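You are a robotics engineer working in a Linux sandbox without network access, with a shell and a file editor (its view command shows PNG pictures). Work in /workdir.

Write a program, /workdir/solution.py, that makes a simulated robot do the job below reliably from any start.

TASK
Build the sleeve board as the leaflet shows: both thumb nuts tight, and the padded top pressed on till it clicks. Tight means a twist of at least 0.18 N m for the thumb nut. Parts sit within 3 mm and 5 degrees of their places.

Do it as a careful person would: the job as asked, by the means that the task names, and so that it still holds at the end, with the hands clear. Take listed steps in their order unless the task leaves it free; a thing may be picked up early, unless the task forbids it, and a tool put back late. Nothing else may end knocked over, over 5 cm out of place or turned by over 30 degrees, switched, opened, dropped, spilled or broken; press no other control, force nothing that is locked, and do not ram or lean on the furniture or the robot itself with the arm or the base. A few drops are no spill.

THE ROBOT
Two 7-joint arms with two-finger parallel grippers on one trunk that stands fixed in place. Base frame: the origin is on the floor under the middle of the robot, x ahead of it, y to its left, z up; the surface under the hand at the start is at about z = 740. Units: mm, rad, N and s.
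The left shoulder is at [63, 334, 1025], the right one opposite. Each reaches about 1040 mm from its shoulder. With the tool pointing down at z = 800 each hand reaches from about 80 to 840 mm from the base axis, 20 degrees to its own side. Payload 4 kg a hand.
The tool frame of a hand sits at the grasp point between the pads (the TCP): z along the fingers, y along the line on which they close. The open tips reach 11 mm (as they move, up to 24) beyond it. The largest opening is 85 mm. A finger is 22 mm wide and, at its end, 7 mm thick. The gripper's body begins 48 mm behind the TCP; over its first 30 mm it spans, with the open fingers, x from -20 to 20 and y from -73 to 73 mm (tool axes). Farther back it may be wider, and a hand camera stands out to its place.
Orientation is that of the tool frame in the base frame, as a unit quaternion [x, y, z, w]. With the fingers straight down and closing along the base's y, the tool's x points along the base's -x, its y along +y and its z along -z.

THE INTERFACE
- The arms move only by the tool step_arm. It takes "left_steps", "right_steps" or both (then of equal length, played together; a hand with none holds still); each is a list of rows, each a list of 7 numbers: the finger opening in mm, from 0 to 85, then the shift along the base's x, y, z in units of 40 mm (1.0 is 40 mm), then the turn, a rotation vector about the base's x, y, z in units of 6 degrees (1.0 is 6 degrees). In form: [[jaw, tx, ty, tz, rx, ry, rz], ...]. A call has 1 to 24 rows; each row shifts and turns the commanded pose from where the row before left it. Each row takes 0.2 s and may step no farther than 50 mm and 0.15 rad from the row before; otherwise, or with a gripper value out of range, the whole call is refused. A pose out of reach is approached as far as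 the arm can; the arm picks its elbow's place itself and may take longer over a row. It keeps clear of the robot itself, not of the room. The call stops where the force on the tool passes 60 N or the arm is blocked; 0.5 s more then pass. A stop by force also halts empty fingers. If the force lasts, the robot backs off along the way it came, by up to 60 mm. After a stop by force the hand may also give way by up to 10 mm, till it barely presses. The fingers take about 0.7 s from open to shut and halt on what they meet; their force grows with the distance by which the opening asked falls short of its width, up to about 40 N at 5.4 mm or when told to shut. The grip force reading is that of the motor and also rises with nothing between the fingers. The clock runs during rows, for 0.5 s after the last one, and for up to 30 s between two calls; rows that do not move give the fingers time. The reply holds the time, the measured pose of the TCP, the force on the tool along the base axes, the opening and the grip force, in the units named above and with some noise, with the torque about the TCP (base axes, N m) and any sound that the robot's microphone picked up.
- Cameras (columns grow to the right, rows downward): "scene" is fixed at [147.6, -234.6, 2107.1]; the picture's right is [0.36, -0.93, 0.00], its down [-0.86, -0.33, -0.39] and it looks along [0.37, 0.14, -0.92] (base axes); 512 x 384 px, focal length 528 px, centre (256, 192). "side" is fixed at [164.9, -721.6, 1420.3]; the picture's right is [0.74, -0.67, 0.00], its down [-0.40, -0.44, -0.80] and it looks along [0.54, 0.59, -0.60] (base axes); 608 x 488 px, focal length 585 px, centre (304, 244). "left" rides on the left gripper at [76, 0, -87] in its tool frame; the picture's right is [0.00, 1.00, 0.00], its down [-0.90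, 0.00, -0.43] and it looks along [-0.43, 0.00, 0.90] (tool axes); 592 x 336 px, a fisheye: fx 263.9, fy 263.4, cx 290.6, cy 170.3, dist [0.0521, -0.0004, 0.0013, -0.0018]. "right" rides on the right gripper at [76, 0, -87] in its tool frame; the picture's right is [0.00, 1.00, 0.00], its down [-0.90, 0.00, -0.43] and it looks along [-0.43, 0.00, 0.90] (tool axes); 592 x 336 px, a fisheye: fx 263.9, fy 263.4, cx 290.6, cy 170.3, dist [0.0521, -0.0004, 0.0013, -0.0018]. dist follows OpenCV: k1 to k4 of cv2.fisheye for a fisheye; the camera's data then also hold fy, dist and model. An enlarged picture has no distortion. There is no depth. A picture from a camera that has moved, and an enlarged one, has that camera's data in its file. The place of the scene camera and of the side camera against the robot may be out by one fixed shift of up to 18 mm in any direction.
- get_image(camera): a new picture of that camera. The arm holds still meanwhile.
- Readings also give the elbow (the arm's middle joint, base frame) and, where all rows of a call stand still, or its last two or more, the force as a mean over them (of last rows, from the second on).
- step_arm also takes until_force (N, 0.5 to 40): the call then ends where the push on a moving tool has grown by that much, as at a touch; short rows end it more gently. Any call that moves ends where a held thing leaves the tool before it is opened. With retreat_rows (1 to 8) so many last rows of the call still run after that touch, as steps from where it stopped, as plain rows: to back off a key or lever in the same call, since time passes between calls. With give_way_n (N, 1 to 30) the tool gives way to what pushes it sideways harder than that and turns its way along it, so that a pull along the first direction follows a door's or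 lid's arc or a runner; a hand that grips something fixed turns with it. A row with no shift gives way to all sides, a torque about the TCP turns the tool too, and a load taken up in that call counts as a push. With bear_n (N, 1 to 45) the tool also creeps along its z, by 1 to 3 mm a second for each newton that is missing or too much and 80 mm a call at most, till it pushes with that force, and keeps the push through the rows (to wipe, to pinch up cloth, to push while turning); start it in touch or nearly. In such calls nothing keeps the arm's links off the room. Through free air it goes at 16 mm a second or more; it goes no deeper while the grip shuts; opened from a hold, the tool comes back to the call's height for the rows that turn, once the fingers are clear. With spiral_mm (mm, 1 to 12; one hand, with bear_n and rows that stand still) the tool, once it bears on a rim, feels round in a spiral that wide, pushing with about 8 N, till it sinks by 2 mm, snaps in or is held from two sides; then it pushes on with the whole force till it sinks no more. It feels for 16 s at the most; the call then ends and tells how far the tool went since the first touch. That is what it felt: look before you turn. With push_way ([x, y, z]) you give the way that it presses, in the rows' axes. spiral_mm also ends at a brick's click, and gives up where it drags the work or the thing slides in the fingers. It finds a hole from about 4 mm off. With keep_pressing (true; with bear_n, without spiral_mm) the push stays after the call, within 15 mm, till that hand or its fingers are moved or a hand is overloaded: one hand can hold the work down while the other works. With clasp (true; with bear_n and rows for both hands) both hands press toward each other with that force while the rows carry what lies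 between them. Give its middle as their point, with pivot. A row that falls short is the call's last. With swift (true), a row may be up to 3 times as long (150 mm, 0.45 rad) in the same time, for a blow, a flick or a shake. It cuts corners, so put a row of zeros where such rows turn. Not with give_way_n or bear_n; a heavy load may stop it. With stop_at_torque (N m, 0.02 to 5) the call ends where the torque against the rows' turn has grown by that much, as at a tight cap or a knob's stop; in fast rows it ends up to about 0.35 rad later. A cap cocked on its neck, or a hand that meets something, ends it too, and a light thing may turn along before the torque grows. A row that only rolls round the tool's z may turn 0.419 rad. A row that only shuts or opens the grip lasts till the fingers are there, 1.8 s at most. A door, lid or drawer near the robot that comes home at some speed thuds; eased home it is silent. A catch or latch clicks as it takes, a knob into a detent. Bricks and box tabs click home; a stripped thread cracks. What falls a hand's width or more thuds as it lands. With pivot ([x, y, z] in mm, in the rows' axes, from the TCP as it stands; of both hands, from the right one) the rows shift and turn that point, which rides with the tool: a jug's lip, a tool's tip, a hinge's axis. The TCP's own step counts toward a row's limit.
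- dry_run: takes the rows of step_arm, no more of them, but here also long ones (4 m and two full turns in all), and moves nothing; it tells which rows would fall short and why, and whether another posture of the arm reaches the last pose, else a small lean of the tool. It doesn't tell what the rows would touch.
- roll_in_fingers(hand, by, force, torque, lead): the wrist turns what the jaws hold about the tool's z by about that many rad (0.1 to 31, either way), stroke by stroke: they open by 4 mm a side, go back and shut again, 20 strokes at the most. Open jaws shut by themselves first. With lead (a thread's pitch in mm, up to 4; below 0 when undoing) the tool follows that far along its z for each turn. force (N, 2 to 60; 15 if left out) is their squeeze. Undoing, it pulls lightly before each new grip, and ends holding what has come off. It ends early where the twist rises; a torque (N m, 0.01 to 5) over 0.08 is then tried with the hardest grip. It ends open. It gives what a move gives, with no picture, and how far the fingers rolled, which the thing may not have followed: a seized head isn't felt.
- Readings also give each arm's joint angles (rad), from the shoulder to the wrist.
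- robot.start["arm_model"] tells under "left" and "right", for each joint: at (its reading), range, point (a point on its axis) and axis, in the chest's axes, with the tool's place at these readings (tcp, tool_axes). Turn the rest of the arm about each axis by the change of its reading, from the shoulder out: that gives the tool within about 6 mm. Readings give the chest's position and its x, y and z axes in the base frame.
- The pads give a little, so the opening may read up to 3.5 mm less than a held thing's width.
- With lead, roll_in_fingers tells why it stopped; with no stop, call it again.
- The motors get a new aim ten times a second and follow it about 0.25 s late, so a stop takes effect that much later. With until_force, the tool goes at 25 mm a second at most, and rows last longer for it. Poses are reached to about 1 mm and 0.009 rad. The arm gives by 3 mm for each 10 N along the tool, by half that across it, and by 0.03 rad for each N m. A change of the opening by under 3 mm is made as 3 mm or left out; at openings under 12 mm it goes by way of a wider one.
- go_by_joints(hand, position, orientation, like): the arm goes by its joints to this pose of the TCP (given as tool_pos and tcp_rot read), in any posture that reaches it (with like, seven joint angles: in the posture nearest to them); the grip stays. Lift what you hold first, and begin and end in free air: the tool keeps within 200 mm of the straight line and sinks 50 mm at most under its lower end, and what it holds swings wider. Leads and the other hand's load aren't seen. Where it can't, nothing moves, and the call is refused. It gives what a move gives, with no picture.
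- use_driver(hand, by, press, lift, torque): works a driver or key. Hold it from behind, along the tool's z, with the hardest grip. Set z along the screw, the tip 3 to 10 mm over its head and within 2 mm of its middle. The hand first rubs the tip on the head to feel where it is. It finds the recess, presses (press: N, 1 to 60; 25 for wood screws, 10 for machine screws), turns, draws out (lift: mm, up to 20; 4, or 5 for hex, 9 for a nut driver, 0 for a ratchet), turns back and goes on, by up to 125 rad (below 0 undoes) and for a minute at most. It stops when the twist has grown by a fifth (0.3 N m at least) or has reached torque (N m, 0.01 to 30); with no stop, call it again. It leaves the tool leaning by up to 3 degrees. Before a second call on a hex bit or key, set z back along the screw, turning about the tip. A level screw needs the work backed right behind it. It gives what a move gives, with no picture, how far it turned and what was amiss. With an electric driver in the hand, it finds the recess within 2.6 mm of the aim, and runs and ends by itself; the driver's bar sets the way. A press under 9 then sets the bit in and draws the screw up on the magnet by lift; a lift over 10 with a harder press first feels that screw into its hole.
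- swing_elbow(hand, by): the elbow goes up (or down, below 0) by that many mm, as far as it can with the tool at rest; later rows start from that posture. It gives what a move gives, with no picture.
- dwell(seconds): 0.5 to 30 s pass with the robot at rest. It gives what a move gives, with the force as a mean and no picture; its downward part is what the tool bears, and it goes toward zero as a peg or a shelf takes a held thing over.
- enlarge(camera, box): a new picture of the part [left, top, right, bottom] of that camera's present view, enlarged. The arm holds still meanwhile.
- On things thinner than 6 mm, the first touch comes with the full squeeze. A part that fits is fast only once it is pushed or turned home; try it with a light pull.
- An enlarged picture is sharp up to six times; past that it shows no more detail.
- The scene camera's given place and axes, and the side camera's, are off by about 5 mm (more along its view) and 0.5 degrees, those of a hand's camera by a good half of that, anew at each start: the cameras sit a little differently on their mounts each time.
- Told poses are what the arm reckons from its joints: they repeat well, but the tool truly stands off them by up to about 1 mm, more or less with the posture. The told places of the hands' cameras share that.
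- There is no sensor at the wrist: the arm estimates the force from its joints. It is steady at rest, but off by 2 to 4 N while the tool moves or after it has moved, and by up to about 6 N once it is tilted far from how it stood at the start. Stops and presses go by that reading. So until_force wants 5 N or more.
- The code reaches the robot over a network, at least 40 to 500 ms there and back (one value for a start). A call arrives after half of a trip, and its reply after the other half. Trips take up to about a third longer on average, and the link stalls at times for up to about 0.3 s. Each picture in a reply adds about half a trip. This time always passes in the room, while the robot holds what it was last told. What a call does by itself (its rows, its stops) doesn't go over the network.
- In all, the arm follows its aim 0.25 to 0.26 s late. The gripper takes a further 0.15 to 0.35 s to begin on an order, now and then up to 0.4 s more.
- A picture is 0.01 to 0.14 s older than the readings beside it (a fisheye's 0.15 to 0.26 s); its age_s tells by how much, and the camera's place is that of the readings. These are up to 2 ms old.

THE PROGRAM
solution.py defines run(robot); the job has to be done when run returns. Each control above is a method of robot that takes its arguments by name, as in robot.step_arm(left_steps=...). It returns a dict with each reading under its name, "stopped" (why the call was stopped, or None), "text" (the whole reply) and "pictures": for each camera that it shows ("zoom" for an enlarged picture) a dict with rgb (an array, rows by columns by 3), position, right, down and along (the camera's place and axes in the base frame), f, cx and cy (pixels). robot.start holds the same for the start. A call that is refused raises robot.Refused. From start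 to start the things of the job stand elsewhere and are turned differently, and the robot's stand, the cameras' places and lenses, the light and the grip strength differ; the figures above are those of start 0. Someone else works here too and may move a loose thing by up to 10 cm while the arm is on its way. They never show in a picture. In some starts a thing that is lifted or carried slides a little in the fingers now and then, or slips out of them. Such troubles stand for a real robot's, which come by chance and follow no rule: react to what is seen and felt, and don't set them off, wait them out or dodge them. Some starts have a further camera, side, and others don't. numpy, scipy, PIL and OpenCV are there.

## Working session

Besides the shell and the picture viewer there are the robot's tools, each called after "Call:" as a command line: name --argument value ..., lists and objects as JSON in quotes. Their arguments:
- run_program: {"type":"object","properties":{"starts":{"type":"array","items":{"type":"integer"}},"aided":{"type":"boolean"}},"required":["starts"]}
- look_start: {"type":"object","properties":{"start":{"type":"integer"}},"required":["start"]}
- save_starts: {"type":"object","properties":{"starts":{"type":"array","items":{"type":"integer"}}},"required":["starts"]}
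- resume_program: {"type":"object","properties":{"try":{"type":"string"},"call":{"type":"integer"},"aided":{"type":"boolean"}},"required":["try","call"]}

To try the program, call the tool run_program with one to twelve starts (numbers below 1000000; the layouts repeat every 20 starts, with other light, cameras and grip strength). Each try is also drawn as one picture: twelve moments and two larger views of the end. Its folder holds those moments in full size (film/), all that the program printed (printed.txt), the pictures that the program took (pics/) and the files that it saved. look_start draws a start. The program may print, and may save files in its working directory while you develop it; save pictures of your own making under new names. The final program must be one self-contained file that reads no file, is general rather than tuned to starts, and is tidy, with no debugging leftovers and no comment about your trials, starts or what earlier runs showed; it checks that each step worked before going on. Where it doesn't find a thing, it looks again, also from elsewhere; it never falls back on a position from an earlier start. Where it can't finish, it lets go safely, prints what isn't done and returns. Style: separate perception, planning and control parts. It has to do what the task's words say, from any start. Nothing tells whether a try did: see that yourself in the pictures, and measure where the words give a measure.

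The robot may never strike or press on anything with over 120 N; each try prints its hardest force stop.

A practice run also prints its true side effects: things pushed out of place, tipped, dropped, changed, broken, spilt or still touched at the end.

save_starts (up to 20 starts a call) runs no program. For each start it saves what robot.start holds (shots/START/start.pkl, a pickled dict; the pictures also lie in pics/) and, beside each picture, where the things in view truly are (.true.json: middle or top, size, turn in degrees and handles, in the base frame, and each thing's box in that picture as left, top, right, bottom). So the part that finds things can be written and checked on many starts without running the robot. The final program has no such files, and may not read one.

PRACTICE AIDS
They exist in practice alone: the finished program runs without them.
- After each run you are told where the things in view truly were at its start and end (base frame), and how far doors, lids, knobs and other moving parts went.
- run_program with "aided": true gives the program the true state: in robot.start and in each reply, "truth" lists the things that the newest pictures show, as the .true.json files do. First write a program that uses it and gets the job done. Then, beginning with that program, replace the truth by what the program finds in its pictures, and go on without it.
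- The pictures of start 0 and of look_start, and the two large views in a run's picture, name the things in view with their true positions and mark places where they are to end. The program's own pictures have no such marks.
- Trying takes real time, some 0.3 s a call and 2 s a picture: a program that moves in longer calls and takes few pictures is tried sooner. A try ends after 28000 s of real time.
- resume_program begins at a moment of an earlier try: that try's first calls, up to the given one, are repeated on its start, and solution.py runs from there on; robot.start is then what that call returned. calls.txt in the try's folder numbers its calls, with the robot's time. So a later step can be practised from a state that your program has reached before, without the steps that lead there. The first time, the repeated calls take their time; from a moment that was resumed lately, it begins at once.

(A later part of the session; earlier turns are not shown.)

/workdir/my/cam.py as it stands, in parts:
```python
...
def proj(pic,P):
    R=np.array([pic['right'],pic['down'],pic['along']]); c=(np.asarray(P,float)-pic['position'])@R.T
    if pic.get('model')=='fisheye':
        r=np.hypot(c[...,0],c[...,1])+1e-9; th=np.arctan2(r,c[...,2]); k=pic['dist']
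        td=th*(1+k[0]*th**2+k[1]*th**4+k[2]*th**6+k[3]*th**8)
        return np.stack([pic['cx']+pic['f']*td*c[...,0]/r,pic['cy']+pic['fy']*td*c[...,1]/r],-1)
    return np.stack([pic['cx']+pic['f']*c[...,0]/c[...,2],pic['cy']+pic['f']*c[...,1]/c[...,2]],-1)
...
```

View /workdir/my/a.png

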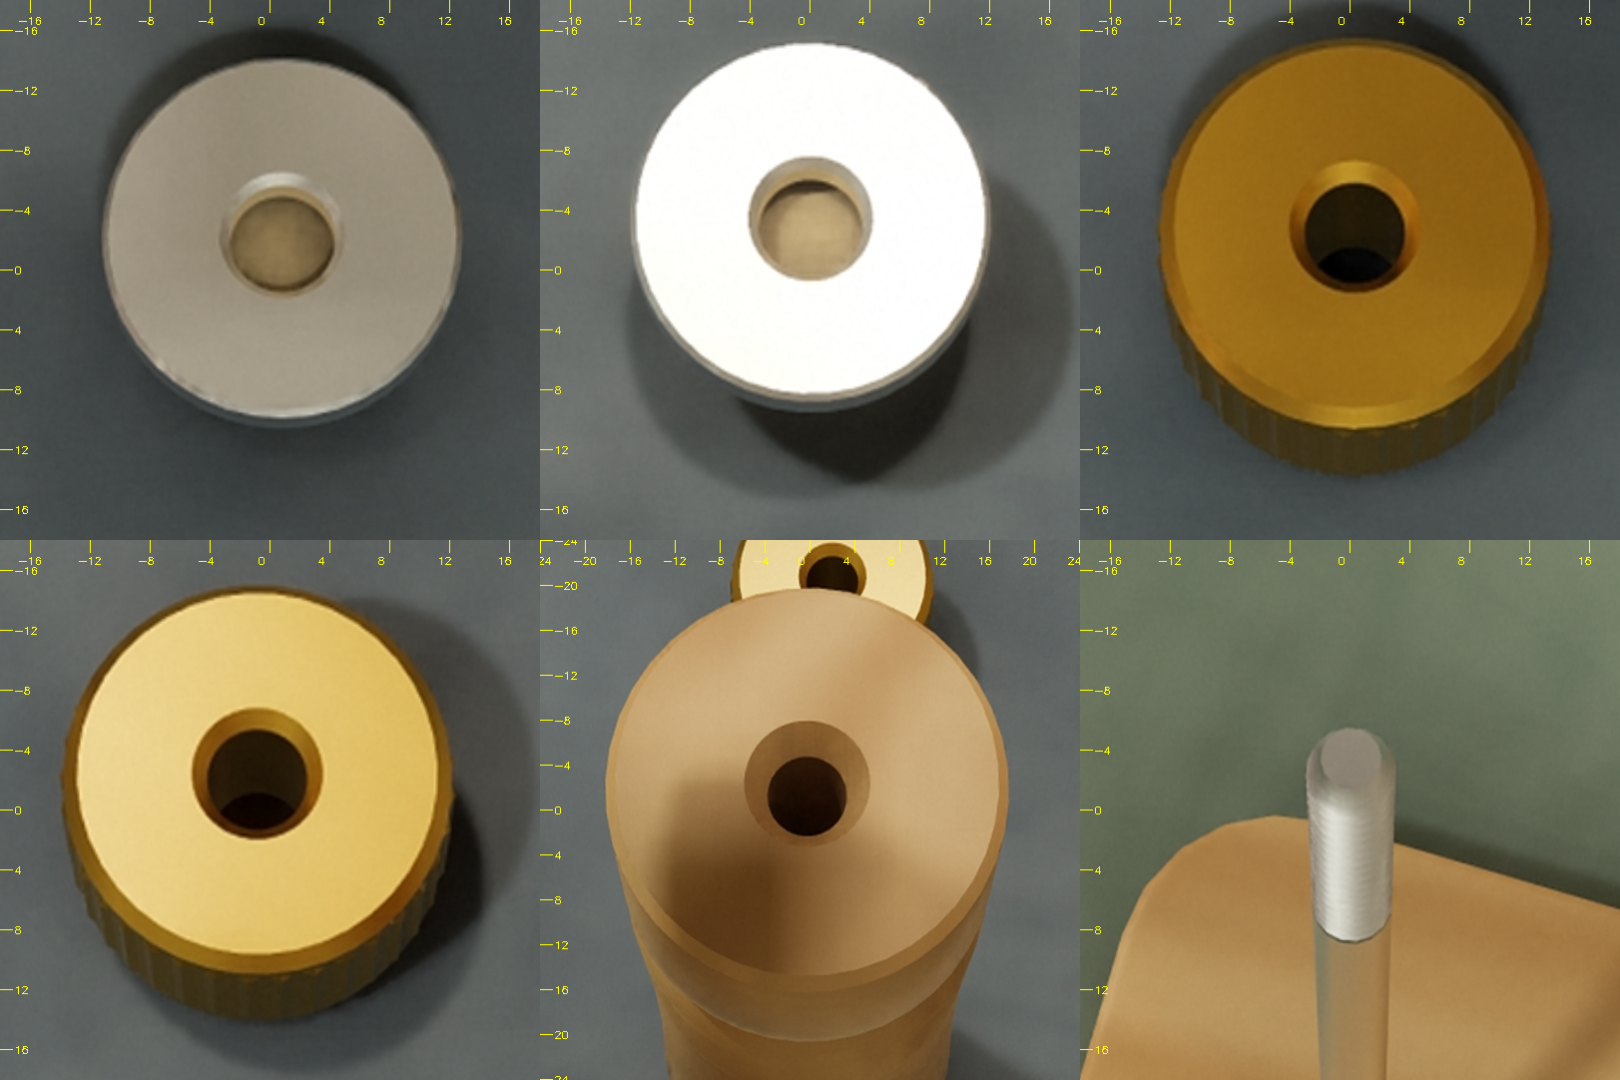

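```bash
cd /workdir; mkdir -p src; cat > src/a_head.py <<'EOF'
"""Builds the sleeve board: posts, arm, washers, thumb nuts and padded top, in the leaflet's order.

The file has four parts: geometry (frames and the shapes of the parts), perception (finding and
measuring parts in pictures), planning (reach, grips and free room) and control (the hands and
the steps of the job). Lengths are in mm and angles in rad.
"""
import itertools

import cv2
import numpy as np
from scipy.optimize import least_squares
from scipy.spatial.transform import Rotation

# ======================================================================================
# Geometry
# ======================================================================================

UP = np.array([0.0, 0.0, 1.0])

TABLE_Z = 740.0
TRAY_Z = TABLE_Z + 6.0
PIN_Z = TABLE_Z + 14.0          # the washers lie on pins
BATTEN_Z = TABLE_Z + 20.0       # the long parts lie on battens
BASE_Z = TABLE_Z + 18.0
POST_Z = BASE_Z + 75.0
ARM_Z = POST_Z + 14.0
WASHER_Z = ARM_Z + 3.0
BOLT_Z = TABLE_Z + 127.0

BOLTS_ON_BASE = (15.0, 130.0)   # along each board, from its middle towards its wide end
BOLT_HOLES = (17.5, 132.5)
PEG_HOLES = (75.0, -117.5)
PEG_LENGTH = 10.0
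PITCH = 1.0


def wrap(angle):
    return (angle + np.pi) % (2 * np.pi) - np.pi


def direction(yaw):
    return np.array([np.cos(yaw), np.sin(yaw), 0.0])


def turn(vector):
    return Rotation.from_rotvec(vector).as_matrix()


def turn_between(first, second):
    """The rotation vector that takes the axes `first` to the axes `second`."""
    return Rotation.from_matrix(second @ first.T).as_rotvec()


class Pose:
    """A rigid frame: its origin `at`, and its `axes` as columns."""

    def __init__(self, at, axes=None):
        self.at = np.array(at, float)
        self.axes = np.eye(3) if axes is None else np.array(axes, float)

    @staticmethod
    def level(at, yaw=0.0):
        return Pose(at, turn(yaw * UP))

    def __matmul__(self, other):
        return Pose(self.point(other.at), self.axes @ other.axes)

    def inverse(self):
        return Pose(-self.axes.T @ self.at, self.axes.T)

    def point(self, local):
        return np.asarray(local, float) @ self.axes.T + self.at

    def local(self, point):
        return (np.asarray(point, float) - self.at) @ self.axes

    def shifted(self, shift):
        return Pose(self.at + shift, self.axes)

    def at_height(self, z):
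        return Pose([self.at[0], self.at[1], z], self.axes)

    def moved(self, twist):
        """Shifted by twist[:3] and turned about its origin by twist[3:]."""
        return Pose(self.at + twist[:3], turn(twist[3:]) @ self.axes)

    @property
    def yaw(self):
        return np.arctan2(self.axes[1, 0], self.axes[0, 0])

    @property
    def tilt(self):
        return np.arccos(np.clip(self.axes[2, 2], -1, 1))


def ring(radius, z, count, x=0.0):
    """Points and tangents of a level circle."""
    angle = np.linspace(0, 2 * np.pi, count, endpoint=False)
    cos, sin = np.cos(angle), np.sin(angle)
    return np.c_[x + radius * cos, radius * sin, np.full(count, z)], np.c_[-sin, cos, 0 * cos]


class Round:
    """A turned part. Its origin is the middle of its top face.

    `rings` are the (radius, z) of edges that are seen all round from above, `skirts` those of
    which only the near half is seen, and `walls` the (radius, z, z) of its cylinders.
    """
    tint = None

    def __init__(self, name, radius, height, rings, skirts=(), walls=()):
        self.name, self.radius, self.height = name, radius, height
        self.rings, self.skirts, self.walls = rings, skirts, walls

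    def edges(self, eye):
        """Points and tangents of the edges seen from `eye`, and which are the tinted outline."""
        parts = [ring(r, z, int(24 + 2 * r)) for r, z in self.rings]
        for r, z in self.skirts:
            points, tangents = ring(r, z, int(24 + 2 * r))
            near = points[:, :2] @ eye[:2] > r * r
            parts.append((points[near], tangents[near]))
        distance, bearing = np.hypot(eye[0], eye[1]), np.arctan2(eye[1], eye[0])
        for r, upper, lower in self.walls:
            if distance > 1.5 * r:
                z = np.arange(upper, lower, -max(1.0, (upper - lower) / 14))
                for side in (-1, 1):
                    foot = r * direction(bearing + side * np.arccos(r / distance))
                    parts.append((foot + np.outer(z, UP), np.tile(UP, (len(z), 1))))
        points, tangents = (np.vstack(column) for column in zip(*parts))
        return points, tangents, np.zeros(len(points), bool)


class Board:
    """A long part with rounded corners. Its origin is the middle of its top face, x to its wide end.

    `profile` lists the (inset, z) of its side from top to bottom, `holes` their (x, radius),
    and `tint` weighs the log colours so that the board stands out from what is round it.
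    """

    def __init__(self, name, length, widths, corners, profile, tint, holes=()):
        self.name, self.length, self.widths, self.holes = name, length, widths, holes
        self.profile, self.tint = np.array(profile, float), np.array(tint, np.float32)
        self.height = -self.profile[-1, 1]
        self.outline, self.normals = self._trace(corners)

    def width_at(self, x):
        return np.interp(x, [-self.length / 2, self.length / 2], self.widths)

    def _trace(self, corners, spacing=4.0):
        taper = np.arctan((self.widths[1] - self.widths[0]) / 2 / self.length)
        narrow, wide = corners
        x_narrow, x_wide = narrow - self.length / 2, self.length / 2 - wide
        y_narrow, y_wide = self.width_at(x_narrow) / 2 - narrow, self.width_at(x_wide) / 2 - wide
        side = np.pi / 2 + taper
        arcs = [(x_wide, y_wide, wide, 0, side), (x_narrow, y_narrow, narrow, side, np.pi),
                (x_narrow, -y_narrow, narrow, np.pi, 2 * np.pi - side),
                (x_wide, -y_wide, wide, -side, 0)]
        knots = []
        for x, y, r, start, end in arcs + arcs[:1]:
            knots += [(x + r * np.cos(a), y + r * np.sin(a), np.cos(a), np.sin(a))
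                      for a in np.linspace(start, end, 24)]
        knots = np.array(knots[:4 * 24 + 1])
        run = np.r_[0, np.cumsum(np.linalg.norm(np.diff(knots[:, :2], axis=0), axis=1))]
        even = np.column_stack([np.interp(np.arange(0, run[-1], spacing), run, k) for k in knots.T])
        return even[:, :2], even[:, 2:]

    def edges(self, eye):
        """Points and tangents of the edges seen from `eye`, and which are the tinted outline."""
        outward = ((self.outline - eye[:2]) * self.normals).sum(1)
        slope = (outward[:, None] - self.profile[:, 0]) / (eye[2] - self.profile[:, 1])
        inset, z = self.profile[slope.argmax(1)].T
        parts = [(np.c_[self.outline - inset[:, None] * self.normals, z],
                  np.c_[-self.normals[:, 1], self.normals[:, 0], 0 * z])]
        parts += [ring(r, 0.0, 20, x) for x, r in self.holes]
        points, tangents = (np.vstack(column) for column in zip(*parts))
        return points, tangents, np.arange(len(points)) < len(z)


WOODEN = (1.0, -1.0, 0.0)
BLUE = (-0.8, 0.0, 0.8)

POST = Round("post", 18.0, 75.0, rings=[(17.2, 0), (18, -0.8), (5.6, 0), (3.6, -2)],
             skirts=[(18, -12), (18, -74.2)], walls=[(18, -1, -12), (18, -64, -74)])
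WASHER = Round("washer", 12.0, 3.0, rings=[(11.6, 0), (4.1, 0), (3.5, -0.6)], skirts=[(12, -2.6)])
NUT = Round("thumb nut", 13.0, 13.0, rings=[(12, 0), (13, -1), (4.35, 0), (3.35, -1)],
            skirts=[(13, -12)], walls=[(13, -1, -12)])
BOLT = Round("bolt", 3.0, 20.0, rings=[(2, 0), (3, -1)], walls=[(3, -1.5, -16)])
BASE = Board("base", 340.0, (110.0, 110.0), (20.0, 20.0), [(1, 0), (0, -1), (0, -18)], WOODEN)
ARM = Board("arm", 365.0, (45.0, 70.0), (20.0, 22.0), [(1, 0), (0, -1), (0, -14)], WOODEN,
            holes=[(x, 3.55) for x in BOLT_HOLES] + [(x, 4.25) for x in PEG_HOLES])
TOP = Board("padded top", 365.0, (45.0, 70.0), (20.0, 22.0), [(5, 0), (0, -6), (0, -26)], BLUE)

EOF
cat > src/b_fit.py <<'EOF'

# ======================================================================================
# Perception
# ======================================================================================


class View:
    """A picture with its camera. `mount` is how the camera truly sits against its told place."""

    def __init__(self, picture, mount=None):
        self.picture = picture
        self.told = Pose(picture["position"],
                         np.column_stack([picture[k] for k in ("right", "down", "along")]))
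        self.camera = self.told if mount is None else self.told @ mount
        self.rgb = np.asarray(picture["rgb"], np.float32)
        self.log = np.log(self.rgb + 15.0)
        self._tensors = {}

    def project(self, points):
        """Pixel coordinates of points; those behind the camera fall far outside the picture."""
        lens, local = self.picture, self.camera.local(points)
        if lens.get("model") == "fisheye":
            off = np.hypot(local[..., 0], local[..., 1]) + 1e-9
            angle = np.arctan2(off, local[..., 2])
            bent = angle * np.polyval(np.r_[lens["dist"][::-1], 1.0], angle ** 2)
            flat = local[..., :2] * (bent / off)[..., None]
            flat[angle > 1.1] = 99.0
        else:
            flat = local[..., :2] / np.maximum(local[..., 2:], 1e-3)
        return flat * (lens["f"], lens.get("fy", lens["f"])) + (lens["cx"] - 0.5, lens["cy"] - 0.5)

    def inside(self, pixels, margin=0.0):
        rows, columns = self.rgb.shape[:2]
        return ((pixels >= margin) & (pixels <= np.array([columns, rows]) - 1 - margin)).all(-1)

    def scale(self, point):
        """Pixels to a millimetre at this point."""
        return self.picture["f"] / np.linalg.norm(point - self.camera.at)

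    def colours(self, points):
        return sample(self.rgb, self.project(points))

    def tensor(self, blur):
        """The colour gradient's tensor (xx, xy, yy) at every pixel."""
        if blur not in self._tensors:
            self._tensors[blur] = gradient_tensor(self.log, blur)
        return self._tensors[blur]


def sample(image, pixels):
    shape = pixels.shape[:-1]
    flat = np.clip(pixels, -1e4, 1e4).astype(np.float32).reshape(-1, 2)
    count, width = len(flat), 1024
    flat = np.pad(flat, ((0, -count % width), (0, 0))).reshape(-1, width, 2)
    values = cv2.remap(image, flat, None, cv2.INTER_LINEAR, borderMode=cv2.BORDER_REPLICATE)
    return values.reshape(flat.shape[0] * width, -1)[:count].reshape(shape + image.shape[2:])


def gradient_tensor(image, blur):
    """Scaled so that a sharp step of height h gives about h squared across it."""
    smooth = cv2.GaussianBlur(image, (0, 0), blur)
    gx, gy = (cv2.Sobel(smooth, -1, 1 - k, k, scale=2.5 * np.hypot(blur, 1.0) / 8) for k in (0, 1))
    return np.dstack([(gx * gx).mean(2), (gx * gy).mean(2), (gy * gy).mean(2)])


def edge_pixels(view, shape, pose):
    """The shape's edges at this pose: points, their pixels and image normals, and outline flags."""
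    points, tangents, outline = shape.edges(pose.local(view.camera.at))
    points, tangents = pose.point(points), tangents @ pose.axes.T
    pixels = view.project(points)
    along = view.project(points + 0.1 * tangents) - pixels
    along /= np.linalg.norm(along, axis=1, keepdims=True) + 1e-12
    return points, pixels, np.c_[-along[:, 1], along[:, 0]], outline


def search(view, shape, pose, shifts, blur, keep=1):
    """The best of the shifted poses, by how well the shape's edges lie on the picture's."""
    points, _, normals, _ = edge_pixels(view, shape, pose)
    pixels = view.project(points + shifts[:, None])
    xx, xy, yy = np.moveaxis(sample(view.tensor(blur), pixels), -1, 0)
    across = xx * normals[:, 0] ** 2 + 2 * xy * normals.prod(1) + yy * normals[:, 1] ** 2
    contrast = np.maximum(2 * across - xx - yy, 0) ** 0.5
    score = (contrast / (contrast + 0.12) * view.inside(pixels)).mean(1)
    best = []
    for _ in range(keep):
        best.append(shifts[score.argmax()])
        score[np.linalg.norm(shifts - best[-1], axis=1) < 1.5] = -1
    return [pose.shifted(shift) for shift in best]


def nearest_edges(view, shape, pixels, normals, outline, reach):
    """For each edge point: how far along its normal the picture's edge lies, and its contrast."""
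    step = 0.5
    offsets = np.arange(-reach - 3, reach + 3 + step, step)
    sideways = np.c_[normals[:, 1], -normals[:, 0]]
    line = pixels[:, None] + offsets[:, None] * normals[:, None]
    colour = np.mean([sample(view.rgb, line + k * sideways[:, None]) for k in (-1.5, 0, 1.5)], 0)
    rise = (colour[:, 4:] - colour[:, :-4])[:, 4:-4]
    level = (colour[:, 12:] + colour[:, :-12]).mean(2) / 2 + 15.0
    slope = np.sqrt((rise ** 2).mean(2))
    contrast = slope / level
    if shape.tint is not None:
        tint = np.log(colour + 15.0) @ shape.tint
        drop = tint[:, :-12] - tint[:, 12:]
        contrast = np.where(outline[:, None], contrast * np.clip(drop / 0.05 - 0.4, 0, 1), contrast)
    offsets = offsets[6:-6]
    before, here, after = slope[:, :-2], slope[:, 1:-1], slope[:, 2:]
    peak = (here >= before) & (here > after)
    contrast = contrast[:, 1:-1] * peak
    merit = contrast / (contrast + 0.15) * np.exp(-(offsets[1:-1] / reach) ** 2)
    rows, best = np.arange(len(pixels)), merit.argmax(1)
    bend = np.minimum(before + after - 2 * here, -1e-6)[rows, best]
    fine = np.clip((before - after)[rows, best] / (2 * bend), -1, 1)
    return offsets[1:-1][best] + step * fine, contrast[rows, best]


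def refine(view, shape, pose, freedom, reaches=(6, 4, 3, 2, 2), prior=None, hidden=None):
    """Fits the shape to the picture's edges. Returns its pose and the share of edges that agree.

    Each row of `freedom` is a twist by which the pose may well differ from `prior`.
    `hidden` tells which points of the shape the camera cannot see.
    """
    prior = prior or pose
    amounts = np.linalg.lstsq(
        freedom.T, np.r_[pose.at - prior.at, turn_between(prior.axes, pose.axes)], rcond=None)[0]
    for reach in tuple(reaches) + (None,):
        pose = prior.moved(amounts @ freedom)
        points, pixels, normals, outline = edge_pixels(view, shape, pose)
        seen = view.inside(pixels, 4)
        if hidden is not None:
            seen &= ~hidden(points)
        if seen.sum() < 15:
            return pose, 0.0
        points, pixels, normals, outline = points[seen], pixels[seen], normals[seen], outline[seen]
        gaps, contrast = nearest_edges(view, shape, pixels, normals, outline, reach or 2)
        if reach is None:
            return pose, float(np.mean((np.abs(gaps) < 1.2) & (contrast > 0.04)))
        nudged = [points + 1e-2 * (t[:3] + np.cross(t[3:], points - pose.at)) for t in freedom]
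        slopes = np.column_stack([((view.project(p) - pixels) * normals).sum(1) for p in nudged]) * 1e2
        change = np.zeros(len(freedom))
        for tolerance in (reach, reach / 2, reach / 4):
            weights = contrast ** 2 / (contrast ** 2 + 0.08 ** 2)
            weights = weights / (1 + ((gaps - slopes @ change) / tolerance) ** 2) ** 2
            change = np.linalg.solve(slopes.T * weights @ slopes + np.eye(len(freedom)),
                                     slopes.T * weights @ gaps - amounts)
        amounts = amounts + change


def freedom(x=0.0, y=0.0, z=0.0, roll=0.0, pitch=0.0, yaw=0.0, axes=np.eye(3)):
    """Twists along and about these axes, each as large as the doubt about it."""
    twists = np.kron(np.eye(2), axes.T) * np.array([x, y, z, roll, pitch, yaw])[:, None]
    return twists[twists.any(1)]


def grid(step, first, second):
    """Shifts that fill the parallelogram spanned by plus and minus two vectors."""
    spans = [np.linspace(-1, 1, 2 * int(np.linalg.norm(v) / step) + 1)[:, None] * v
             for v in (np.asarray(first, float), np.asarray(second, float))]
    return (spans[0][:, None] + spans[1]).reshape(-1, 3)


def measure_upright(view, shape, guess, doubt, z_doubt=1.0):
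    """Measures an upright round part whose top lies within `doubt` of `guess`."""
    blur = 1.5 if doubt * view.scale(guess) < 60 else 2.5
    shifts = grid(1.2 * blur / view.scale(guess), [doubt, 0, 0], [0, doubt, 0])
    free = freedom(x=doubt, y=doubt, z=z_doubt)
    fits = [refine(view, shape, start, free) for start in search(view, shape, Pose(guess), shifts, blur, 2)]
    return max(fits, key=lambda fit: fit[1])


def solve_mount(sightings, heights):
    """How a hand camera sits, from marks of known height seen from several sides.

    A sighting is (told camera pose, mark number, the mark in the camera's frame).
    Returns the mount, the marks' places and the miss of each sighting in mm.
    """
    def mount_of(x):
        return Pose(x[:3], turn(x[3:6]))

    def misses(x):
        marks = x[7:].reshape(-1, 3)
        found = np.array([(told @ mount_of(x)).local(marks[k]) for told, k, _ in sightings])
        return np.cross(found, rays)

    def residuals(x):
        return np.r_[misses(x).ravel() / 0.15, x[:3] / 3.0, x[3:6] / 0.006, x[6] / 0.5,
                     (x[9::3] - heights - x[6]) / 0.3]

    rays = np.array([seen / np.linalg.norm(seen) for _, _, seen in sightings])
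    places = np.zeros((len(heights), 3))
    for told, k, seen in sightings:
        places[k] = told.point(seen)
    x = least_squares(residuals, np.r_[np.zeros(7), places.ravel()], loss="soft_l1", x_scale="jac").x
    return mount_of(x), x[7:].reshape(-1, 3), np.linalg.norm(misses(x), axis=1)

EOF
cat > my/dev.py <<'EOF'
import pickle,glob,sys,time
for f in sorted(glob.glob('/workdir/src/[a-e]_*.py')): exec(compile(open(f).read(),f,'exec'))
np.set_printoptions(precision=3,suppress=True,linewidth=200)
def overlay(view,items,size=None):
    im=np.clip(view.rgb,0,255).astype(np.uint8)[...,::-1].copy()
    for shape,pose in items:
        _,px,_,_=edge_pixels(view,shape,pose)
        for p in px[view.inside(px)]: cv2.circle(im,(int(round(p[0]*16)),int(round(p[1]*16))),14,(255,0,255),-1,cv2.LINE_AA,4)
    return im
def crop(view,im,P,half,size=400):
    c=view.project(np.array(P,float)); h=half*view.scale(np.array(P,float)); s=size/(2*h)
    M=np.array([[s,0,size/2-s*c[0]],[0,s,size/2-s*c[1]]]); return cv2.warpAffine(im,M,(size,size),flags=cv2.INTER_CUBIC)
def montage(t,cols,out):
    H=max(i.shape[0] for i in t); W=max(i.shape[1] for i in t)
    t=[np.pad(i,((0,H-i.shape[0]),(0,W-i.shape[1]),(0,0))) for i in t]
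    while len(t)%cols: t.append(t[0]*0)
    cv2.imwrite(out,np.vstack([np.hstack(t[k:k+cols]) for k in range(0,len(t),cols)]))
EOF
cat > my/t1.py <<'EOF'
exec(open('my/dev.py').read())
log=pickle.load(open('runs/003_start0/log.pkl','rb'))
G={'washer':(WASHER,[584,192,757]),'nut':(NUT,[639,195,759]),'post':(POST,[701,198,821]),'bolt0':(BOLT,[563.4,-7.4,867]),'bolt1':(BOLT,[451.9,20.4,867])}
mount=None
for it in range(2):
    S=[];T=[]
    for e in log:
        if e['tag'] in G and 'fy' not in e['pic']:
            sh,g=G[e['tag']]; v=View(e['pic'],mount); t0=time.time()
            p,q=measure_upright(v,sh,np.array(g,float),6,3.0)
            print(e['tag'],p.at,round(q,2),round(time.time()-t0,3))
            S.append((v.told,list(G).index(e['tag']),v.camera.local(p.at)))
            T.append(crop(v,overlay(v,[(sh,p)]),p.at,sh.radius+8,320))
    mount,marks,miss=solve_mount(S,np.array([G[k][1][2] for k in G],float))
    print(mount.at,Rotation.from_matrix(mount.axes).as_rotvec(),marks,miss,sep='\n')
montage(T,5,'my/a.png')
pickle.dump((mount.at,mount.axes),open('my/mountL0.pkl','wb'))
EOF
python3 my/t1.py
```

```text
washer [586.979 192.226 758.277] 0.95 0.077
washer [585.654 190.738 758.109] 0.92 0.057
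washer [582.492 189.79  758.   ] 0.94 0.057
washer [581.069 191.96  758.276] 0.9 0.054
nut [641.865 195.437 759.727] 0.87 0.084
nut [640.462 193.109 760.242] 0.85 0.066
nut [637.187 193.524 759.604] 0.89 0.065
nut [637.085 195.972 760.778] 0.92 0.07
post [698.944 198.27  821.408] 0.8 0.169
post [700.123 195.175 821.078] 0.76 0.118
post [703.919 198.315 821.59 ] 0.82 0.116
bolt0 [566.321  -6.727 867.329] 0.86 0.044
bolt0 [564.465  -9.284 868.01 ] 0.67 0.038
bolt0 [562.554  -8.893 867.978] 0.73 0.053
bolt0 [560.698  -6.672 867.731] 0.72 0.051
bolt1 [454.515  19.994 867.253] 0.73 0.037
bolt1 [453.433  17.903 867.122] 0.71 0.037
bolt1 [450.485  17.674 867.555] 0.69 0.037
bolt1 [448.702  19.896 867.252] 0.59 0.037
[-0.364 -2.33  -1.181]
[0.003 0.002 0.   ]
[[584.075 192.326 757.303]
 [639.131 195.688 758.854]
 [701.207 198.254 820.962]
 [563.391  -6.745 867.073]
 [451.725  20.006 866.925]]
[0.107 0.953 0.087 0.524 0.157 0.264 0.513 0.39  0.455 1.096 0.058 0.083 0.468 0.309 0.126 0.064 0.457 0.063 0.19 ]
washer [583.887 192.343 758.065] 0.95 0.047
washer [584.216 193.481 757.924] 0.92 0.047
washer [584.131 192.408 757.793] 0.95 0.05
washer [584.151 191.843 758.055] 0.9 0.049
nut [638.798 195.554 759.478] 0.86 0.065
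nut [639.033 195.834 760.017] 0.87 0.061
nut [638.807 196.143 759.385] 0.89 0.062
nut [640.159 195.866 760.549] 0.93 0.062
post [701.939 198.257 821.311] 0.78 0.12
post [700.133 198.202 821.089] 0.76 0.116
post [701.009 198.301 821.362] 0.77 0.114
bolt0 [563.352  -6.661 867.208] 0.84 0.042
bolt0 [562.959  -6.734 867.939] 0.67 0.037
bolt0 [564.059  -6.279 867.962] 0.73 0.052
bolt0 [563.838  -6.668 867.872] 0.72 0.048
bolt1 [451.591  19.965 867.068] 0.74 0.05
bolt1 [452.06   20.303 866.711] 0.7 0.051
bolt1 [452.04   20.402 867.706] 0.66 0.053
bolt1 [451.731  19.895 867.245] 0.57 0.052
[-0.371 -2.292 -1.107]
[0.003 0.002 0.   ]
[[584.075 192.327 757.296]
 [639.13  195.69  758.849]
 [701.198 198.241 820.961]
 [563.428  -6.737 867.104]
 [451.728  20.01  866.909]]
[0.105 0.954 0.086 0.524 0.159 0.264 0.511 0.392 0.473 1.08  0.06  0.074 0.488 0.289 0.128 0.068 0.459 0.059 0.199]
```

View /workdir/my/a.png

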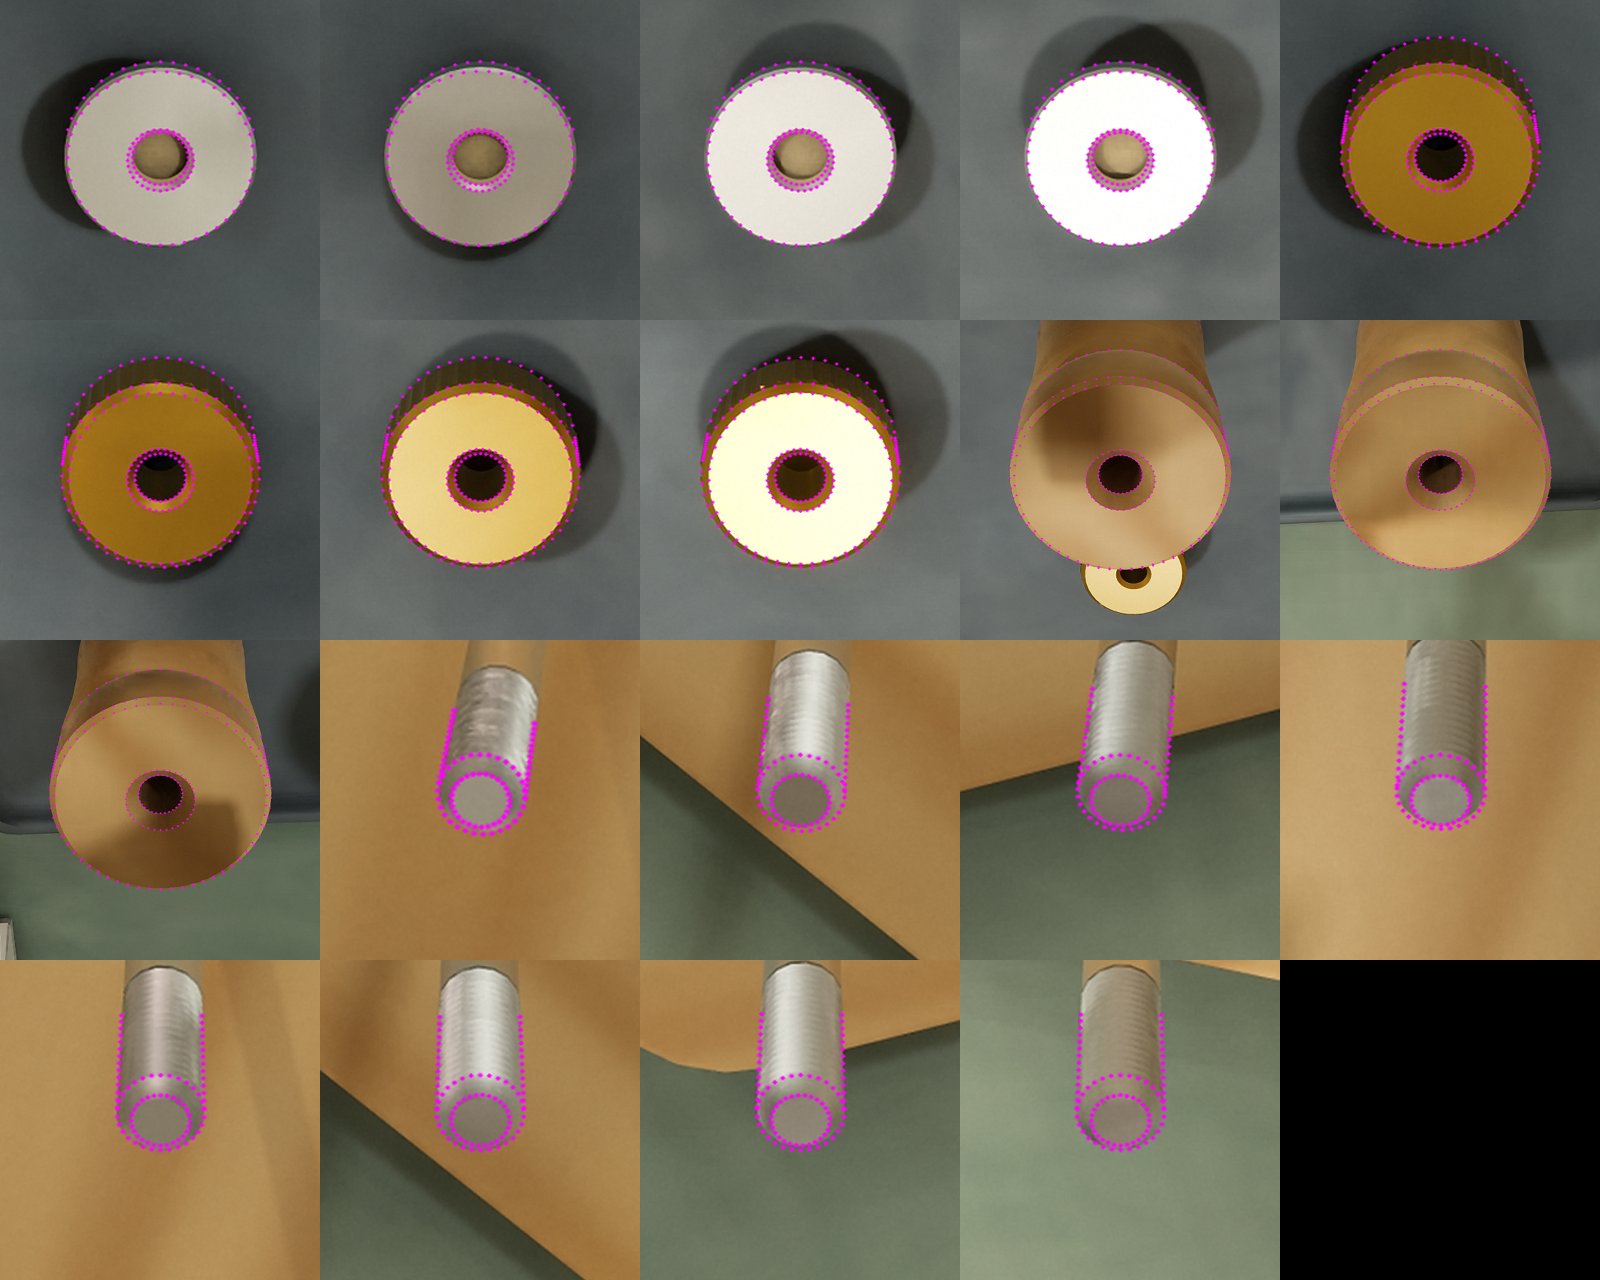

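```bash
cd /workdir; cat > src/d_plan.py <<'EOF'

# ======================================================================================
# Planning
# ======================================================================================

# A hand's pose is that of its grasp point, with z up the hand and y along the closing line.
# The hand's camera then sits on the side of -x and looks down towards +x.
TOOL_IN_HAND = np.diag([-1.0, 1.0, -1.0])
WRIST_HEIGHT = 309.5
REACH = 728.0


def fingertip_depth(opening):
    """How far the fingertips reach below the grasp point."""
    return np.interp(opening, [0, 24, 36, 60, 80, 85], [24.2, 23.9, 23.0, 19.1, 12.8, 11.0])


def hand_pose(at, yaw, lean=0.0):
    """A positive lean tips the wrist towards the hand's x."""
    return Pose(at, turn(yaw * UP) @ turn([0, lean, 0]))


def hand_yaw(pose):
    return np.arctan2(-pose.axes[0, 1], pose.axes[1, 1])


class Reach:
    """What one arm can reach, and which way its hand is best turned."""

    def __init__(self, shoulder):
        self.shoulder = np.array(shoulder, float)

    def heading(self, point):
        return np.arctan2(point[1] - self.shoulder[1], point[0] - self.shoulder[0])

    def easy_yaw(self, point):
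        """The yaw that leaves the last joint in the middle of its range."""
        return self.heading(point) - np.pi

    def excess(self, pose):
        """By how much the pose lies out of reach; below zero within it."""
        return np.linalg.norm(pose.point(WRIST_HEIGHT * UP) - self.shoulder) - REACH

    def nearest(self, pose):
        """The pose, drawn level towards the shoulder till it is in reach."""
        offset = pose.point(WRIST_HEIGHT * UP) - self.shoulder
        over = np.hypot(*offset[:2]) - np.sqrt(max(REACH ** 2 - offset[2] ** 2, 0))
        return pose.shifted(-max(over, 0) * direction(self.heading(self.shoulder + offset)))

EOF
cat > src/e_hand.py <<'EOF'

# ======================================================================================
# Control
# ======================================================================================


class Trouble(Exception):
    """A step went wrong in a way that another attempt may mend."""


class Hand:
    """One arm with its gripper and camera."""

    def __init__(self, robot, side):
        self.robot, self.side = robot, side
        self.reading = robot.start
        self.reach = Reach(self._shoulder())
        self.aim = self.pose
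        self.jaw = min(self.width, 85.0)
        self.mount = None
        self.camera_in_hand = self.pose.inverse() @ View(robot.start["pictures"][side]).told
        self.lens = {k: v for k, v in robot.start["pictures"][side].items() if k != "rgb"}
        self.picture_size = robot.start["pictures"][side]["rgb"].shape[1::-1]

    def _shoulder(self):
        start = self.robot.start
        joints = np.array(start["arm_model"][self.side]["point"], float)
        chest = Pose(start["chest position"], np.transpose(start["chest axes"]))
        return chest.point([joints[0, 0], joints[0, 1], joints[1, 2]])

    # ----- readings

    @property
    def pose(self):
        axes = Rotation.from_quat(self.reading[self.side + "_tcp_rot"]).as_matrix()
        return Pose(self.reading[self.side + "_tool_pos"], axes @ TOOL_IN_HAND)

    @property
    def width(self):
        return self.reading[self.side + "_width"]

    @property
    def force(self):
        return np.array(self.reading[self.side + "_ft_force"])

    def _wound_yaw(self):
        """The hand's yaw, counted so that it tells how far the last joint is wound."""
        last_joint = self.reading[self.side + "_joint angles"][6]
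        sense = -np.sign(np.dot(self.robot.start["arm_model"][self.side]["axis"][6],
                                self.robot.start["arm_model"][self.side]["tool_axes"][2]))
        rough = self.reach.easy_yaw(self.aim.at) + sense * last_joint
        return rough + wrap(hand_yaw(self.aim) - rough)

    # ----- motion

    def _rows(self, goal, speed):
        """Rows from the aim to the goal, turning the way that the wrist allows."""
        easy = self.reach.easy_yaw(goal.at)
        spin = easy + wrap(hand_yaw(goal) - easy) - self._wound_yaw()
        if abs(wrap(spin)) < 0.2:
            spin = wrap(spin)
        start = self.aim
        rest = turn_between(start.axes, turn(-spin * UP) @ goal.axes)
        count = max(np.linalg.norm(goal.at - start.at) / speed, (abs(spin) + np.linalg.norm(rest)) / 0.14)
        count = max(int(np.ceil(count)), 1)
        shares = np.ones(count) if count < 3 else np.r_[0.5, np.ones(count - 1), 0.5]
        rows = []
        for share in np.cumsum(shares) / count:
            aim = Pose(start.at + share * (goal.at - start.at),
                       turn(share * spin * UP) @ turn(share * rest) @ start.axes)
            rows.append(self._row(aim.at - self.aim.at, turn_between(self.aim.axes, aim.axes)))
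            self.aim = aim
        return rows

    def _row(self, shift=np.zeros(3), rotation=np.zeros(3)):
        return [float(v) for v in (self.jaw, *(shift / 40.0), *(np.degrees(rotation) / 6.0))]

    def play(self, rows, **options):
        """Runs the rows. Returns why they were stopped, or None."""
        for first in range(0, len(rows), 24):
            self.reading = self.robot.step_arm(**{self.side + "_steps": rows[first:first + 24]}, **options)
            if self.reading["stopped"]:
                break
        if self.reading["stopped"] or options or np.linalg.norm(self.pose.at - self.aim.at) > 3.0:
            self.aim = self.pose
        return self.reading["stopped"]

    def move(self, *goals, speed=30.0, jaw=None, settle=False):
        """Goes through the goals in free air; `speed` is in mm a row."""
        if jaw is not None:
            self.jaw = jaw
        rows = [row for goal in goals for row in self._rows(goal, speed)]
        stopped = self.play(rows + [self._row()] * (3 if settle else 0))
        if stopped:
            raise Trouble(f"the {self.side} hand was stopped: {stopped}")
        if np.linalg.norm(self.pose.at - goals[-1].at) > 5.0:
            raise Trouble(f"the {self.side} hand fell short")

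    def feel(self, shift, force, speed=3.0):
        """Moves by `shift` till something pushes back with `force`. Tells whether it did."""
        goal = self.aim.shifted(shift)
        stopped = self.play(self._rows(goal, speed), until_force=force)
        if not stopped:
            self.aim = goal
        return bool(stopped)

    def set_jaw(self, opening):
        self.jaw = opening
        self.play([self._row()])

    # ----- pictures

    def overview(self):
        return View(self.robot.get_image(camera=self.side)["pictures"][self.side], self.mount)

    def close_up(self, points, margin=8.0):
        """An enlarged picture that holds these points, with `margin` mm round them."""
        camera = self.pose @ self.camera_in_hand
        whole = View(dict(self.lens, rgb=np.zeros((1, 1, 3)), position=camera.at, right=camera.axes[:, 0],
                          down=camera.axes[:, 1], along=camera.axes[:, 2]), self.mount)
        points = np.atleast_2d(points)
        pixels = np.clip(whole.project(points), 0, self.picture_size)
        pad = margin * np.array([[whole.scale(point)] for point in points])
        low, high = (pixels - pad).min(0), (pixels + pad).max(0)
        middle, half = (low + high) / 2, np.maximum((high - low) / 2, 45)
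        box = np.clip([middle - half, middle + half], 0, self.picture_size).ravel()
        reply = self.robot.enlarge(camera=self.side, box=[int(v) for v in box])
        return View(reply["pictures"]["zoom"], self.mount)

EOF
cat > my/trace.py <<'EOF'

# ---- dev tracing
import pickle as _pk
_LOG=[]
class _Traced:
    def __init__(s,r): s._r=r; s.start=r.start; s.Refused=r.Refused; s.n=0; s.last=r.start; s.tag=''
    def __getattr__(s,name):
        f=getattr(s._r,name)
        def g(**kw):
            r=f(**kw); s.n+=1
            if 'time' in r:
                s.last=r
                h=kw.get('hand') or ('left' if 'left_steps' in kw else 'right' if 'right_steps' in kw else getattr(s,'h','left')); s.h=h
                o={k:v for k,v in kw.items() if not k.endswith('_steps') and k!='hand'}
                extra={k:v for k,v in r.items() if k not in s.start and 'joints allow' not in k and k!='truth'}
                print(f"  #{s.n} {r['time']} {name[:4]} {h[0]} {o or ''} {r[h+'_tool_pos']} F{r[h+'_ft_force']} Tz{r[h+'_wrist_torque'][2]} w{r[h+'_width']} j{r[h+'_joint angles'][3]:.2f},{r[h+'_joint angles'][6]:.2f}",extra or '', (r['stopped'] if r['stopped'] and not extra else ''))
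            for c,p in r.get('pictures',{}).items():
                q=dict(p); q['rgb']=cv2.imencode('.png',p['rgb'])[1]
                _LOG.append(dict(n=s.n,tag=s.tag,cam=kw.get('camera'),pic=q,read={k:v for k,v in s.last.items() if k not in('pictures','arm_model','truth')}))
            return r
        return g
_run=run
def run(robot):
    np.set_printoptions(precision=2,suppress=True,linewidth=200)
    try: _run(_Traced(robot))
    finally: _pk.dump(_LOG,open('log.pkl','wb'))
EOF
cat >> my/dev.py <<'EOF'
def load(path):
    log=pickle.load(open(path,'rb'))
    for e in log:
        if e['pic']['rgb'].ndim<3: e['pic']['rgb']=cv2.imdecode(e['pic']['rgb'],1)
    return log
def hpose(e,side=None):
    side=side or e['cam']; r=e['read']
    return Pose(r[side+'_tool_pos'],Rotation.from_quat(r[side+'_tcp_rot']).as_matrix()@TOOL_IN_HAND)
EOF
cat > my/e3.py <<'EOF'
def run(robot):
    L=Hand(robot,'left'); R=Hand(robot,'right'); D=np.radians
    print(L.reach.shoulder,R.reach.shoulder,L.camera_in_hand.at,L.camera_in_hand.axes)
    R.move(hand_pose([330,-480,1000],D(-180)))
    b=np.array([563.4,-6.7,867]); y=L.reach.easy_yaw(b)
    L.move(hand_pose([563.4,-6.7,920],y),jaw=30)
    L.move(hand_pose([563.4,-6.7,835],y))
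    L.set_jaw(0)
    L.move(hand_pose([480,-6.7,835],y),speed=10)
    L.move(hand_pose([480,-6.7,835],y+D(-40)),speed=10)
    L.set_jaw(30)
    L.move(hand_pose([480,-6.7,1000],y+D(-40)))
    L.overview()
EOF
cat src/[a-e]_*.py my/e3.py my/trace.py > solution.py
```

```text
(no output)
```

Call:
run_program --starts '[0]'

```text
start 0: the program ran to its end; ended at 25 s after 10 calls; force stops 0; side effects: none; picture: runs/005_start0/film.png
truly, at the start (base frame, mm): sleeve board base middle [578.0, -11.0, 803.0], turned 166.0 degrees; sleeve board arm middle [701.0, -332.0, 767.0], turned 179.0 degrees; wooden post middle [697.0, 288.0, 783.0], turned -87.0 degrees; washer middle [580.0, 282.0, 755.0], turned -87.0 degrees; wooden post middle [701.0, 198.0, 783.0], turned -87.0 degrees; washer middle [584.0, 192.0, 755.0], turned -87.0 degrees; thumb nut middle [635.0, 285.0, 752.0], turned -87.0 degrees; thumb nut middle [639.0, 195.0, 752.0], turned -87.0 degrees; padded top middle [700.0, -426.0, 768.0], turned 179.0 degrees; sleeve board parts tray middle [637.0, 240.0, 747.0], turned -87.0 degrees; small orange t-shirt middle [619.0, 546.0, 775.0], its own corners (two of the hem, then the upper outer ends) [[536.0, 533.0, 747.0], [604.0, 549.0, 745.0], [661.0, 440.0, 745.0], [563.0, 621.0, 745.0]], the middle of its top edge [695.0, 517.0, 749.0], 20% lying open; ironing tub middle [703.0, 532.0, 780.0], turned -91.0 degrees; sleeve board tray middle [698.0, -379.0, 750.0], turned -91.0 degrees; sleeve board leaflet middle [886.0, -50.0, 873.0], turned -88.0 degrees; small orange t-shirt middle [791.0, 528.0, 775.0], its own corners (two of the hem, then the upper outer ends) [[761.0, 520.0, 746.0], [787.0, 510.0, 745.0], [853.0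, 442.0, 745.0], [780.0, 628.0, 746.0]], the middle of its top edge [834.0, 556.0, 746.0], 20% lying open
truly, at the end (base frame, mm): sleeve board base middle [491.0, -20.0, 803.0], turned 134.0 degrees; sleeve board arm middle [701.0, -332.0, 767.0], turned 179.0 degrees; wooden post middle [697.0, 288.0, 783.0], turned -87.0 degrees; washer middle [580.0, 282.0, 755.0], turned -87.0 degrees; wooden post middle [701.0, 198.0, 783.0], turned -87.0 degrees; washer middle [584.0, 192.0, 755.0], turned -87.0 degrees; thumb nut middle [635.0, 285.0, 752.0], turned -87.0 degrees; thumb nut middle [639.0, 195.0, 752.0], turned -87.0 degrees; padded top middle [700.0, -426.0, 768.0], turned 179.0 degrees; sleeve board parts tray middle [637.0, 240.0, 747.0], turned -87.0 degrees; sleeve board leaflet middle [886.0, -50.0, 873.0], turned -88.0 degrees
[  60.1  330.1 1024.7] [  60.1 -329.9 1024.7] [-75.83   0.6   87.35] [[ 0.    0.9   0.43]
 [ 1.   -0.    0.  ]
 [ 0.    0.43 -0.9 ]]
  #1 5.4 step r  [329.8, -480.4, 999.6] F[-1.0, 0.1, -0.8] Tz0.01 w85.1 j1.96,0.52  
  #2 10.9 step l  [554.2, 36.3, 928.4] F[0.2, -0.3, -0.5] Tz-0.01 w30.1 j1.18,-0.39  
  #3 12.4 step l  [563.3, -5.8, 919.3] F[0.3, -0.2, -0.1] Tz0.04 w30.1 j1.04,-0.01  
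  #4 13.8 step l  [563.7, -5.3, 834.7] F[1.1, -0.3, 1.6] Tz0.02 w30.1 j1.16,-0.02  
  #5 15.2 step l  [562.9, -5.7, 835.4] F[-0.7, -1.7, -0.4] Tz0.02 w6.1 j1.16,-0.02 {'left_mean force': [-0.12, -1.11, 0.11], 'right_mean force': [-0.73, -0.63, 0.7]} 
  #6 18.5 step l  [480.7, -4.9, 834.0] F[0.4, 0.0, -1.0] Tz-0.04 w6.1 j1.46,-0.09  
  #7 20.3 step l  [480.4, -4.6, 834.8] F[0.6, -0.7, 0.0] Tz-0.19 w6.1 j1.46,0.48  
  #8 22.4 step l  [480.3, -5.1, 834.3] F[0.9, -0.3, 0.8] Tz-0.14 w30.1 j1.46,0.48 {'left_mean force': [1.11, 0.19, -0.84], 'right_mean force': [-0.32, 0.45, 0.8]} 
  #9 24.4 step l  [479.6, -5.2, 1000.4] F[0.8, -1.0, -0.3] Tz0.01 w30.1 j1.20,0.52
```

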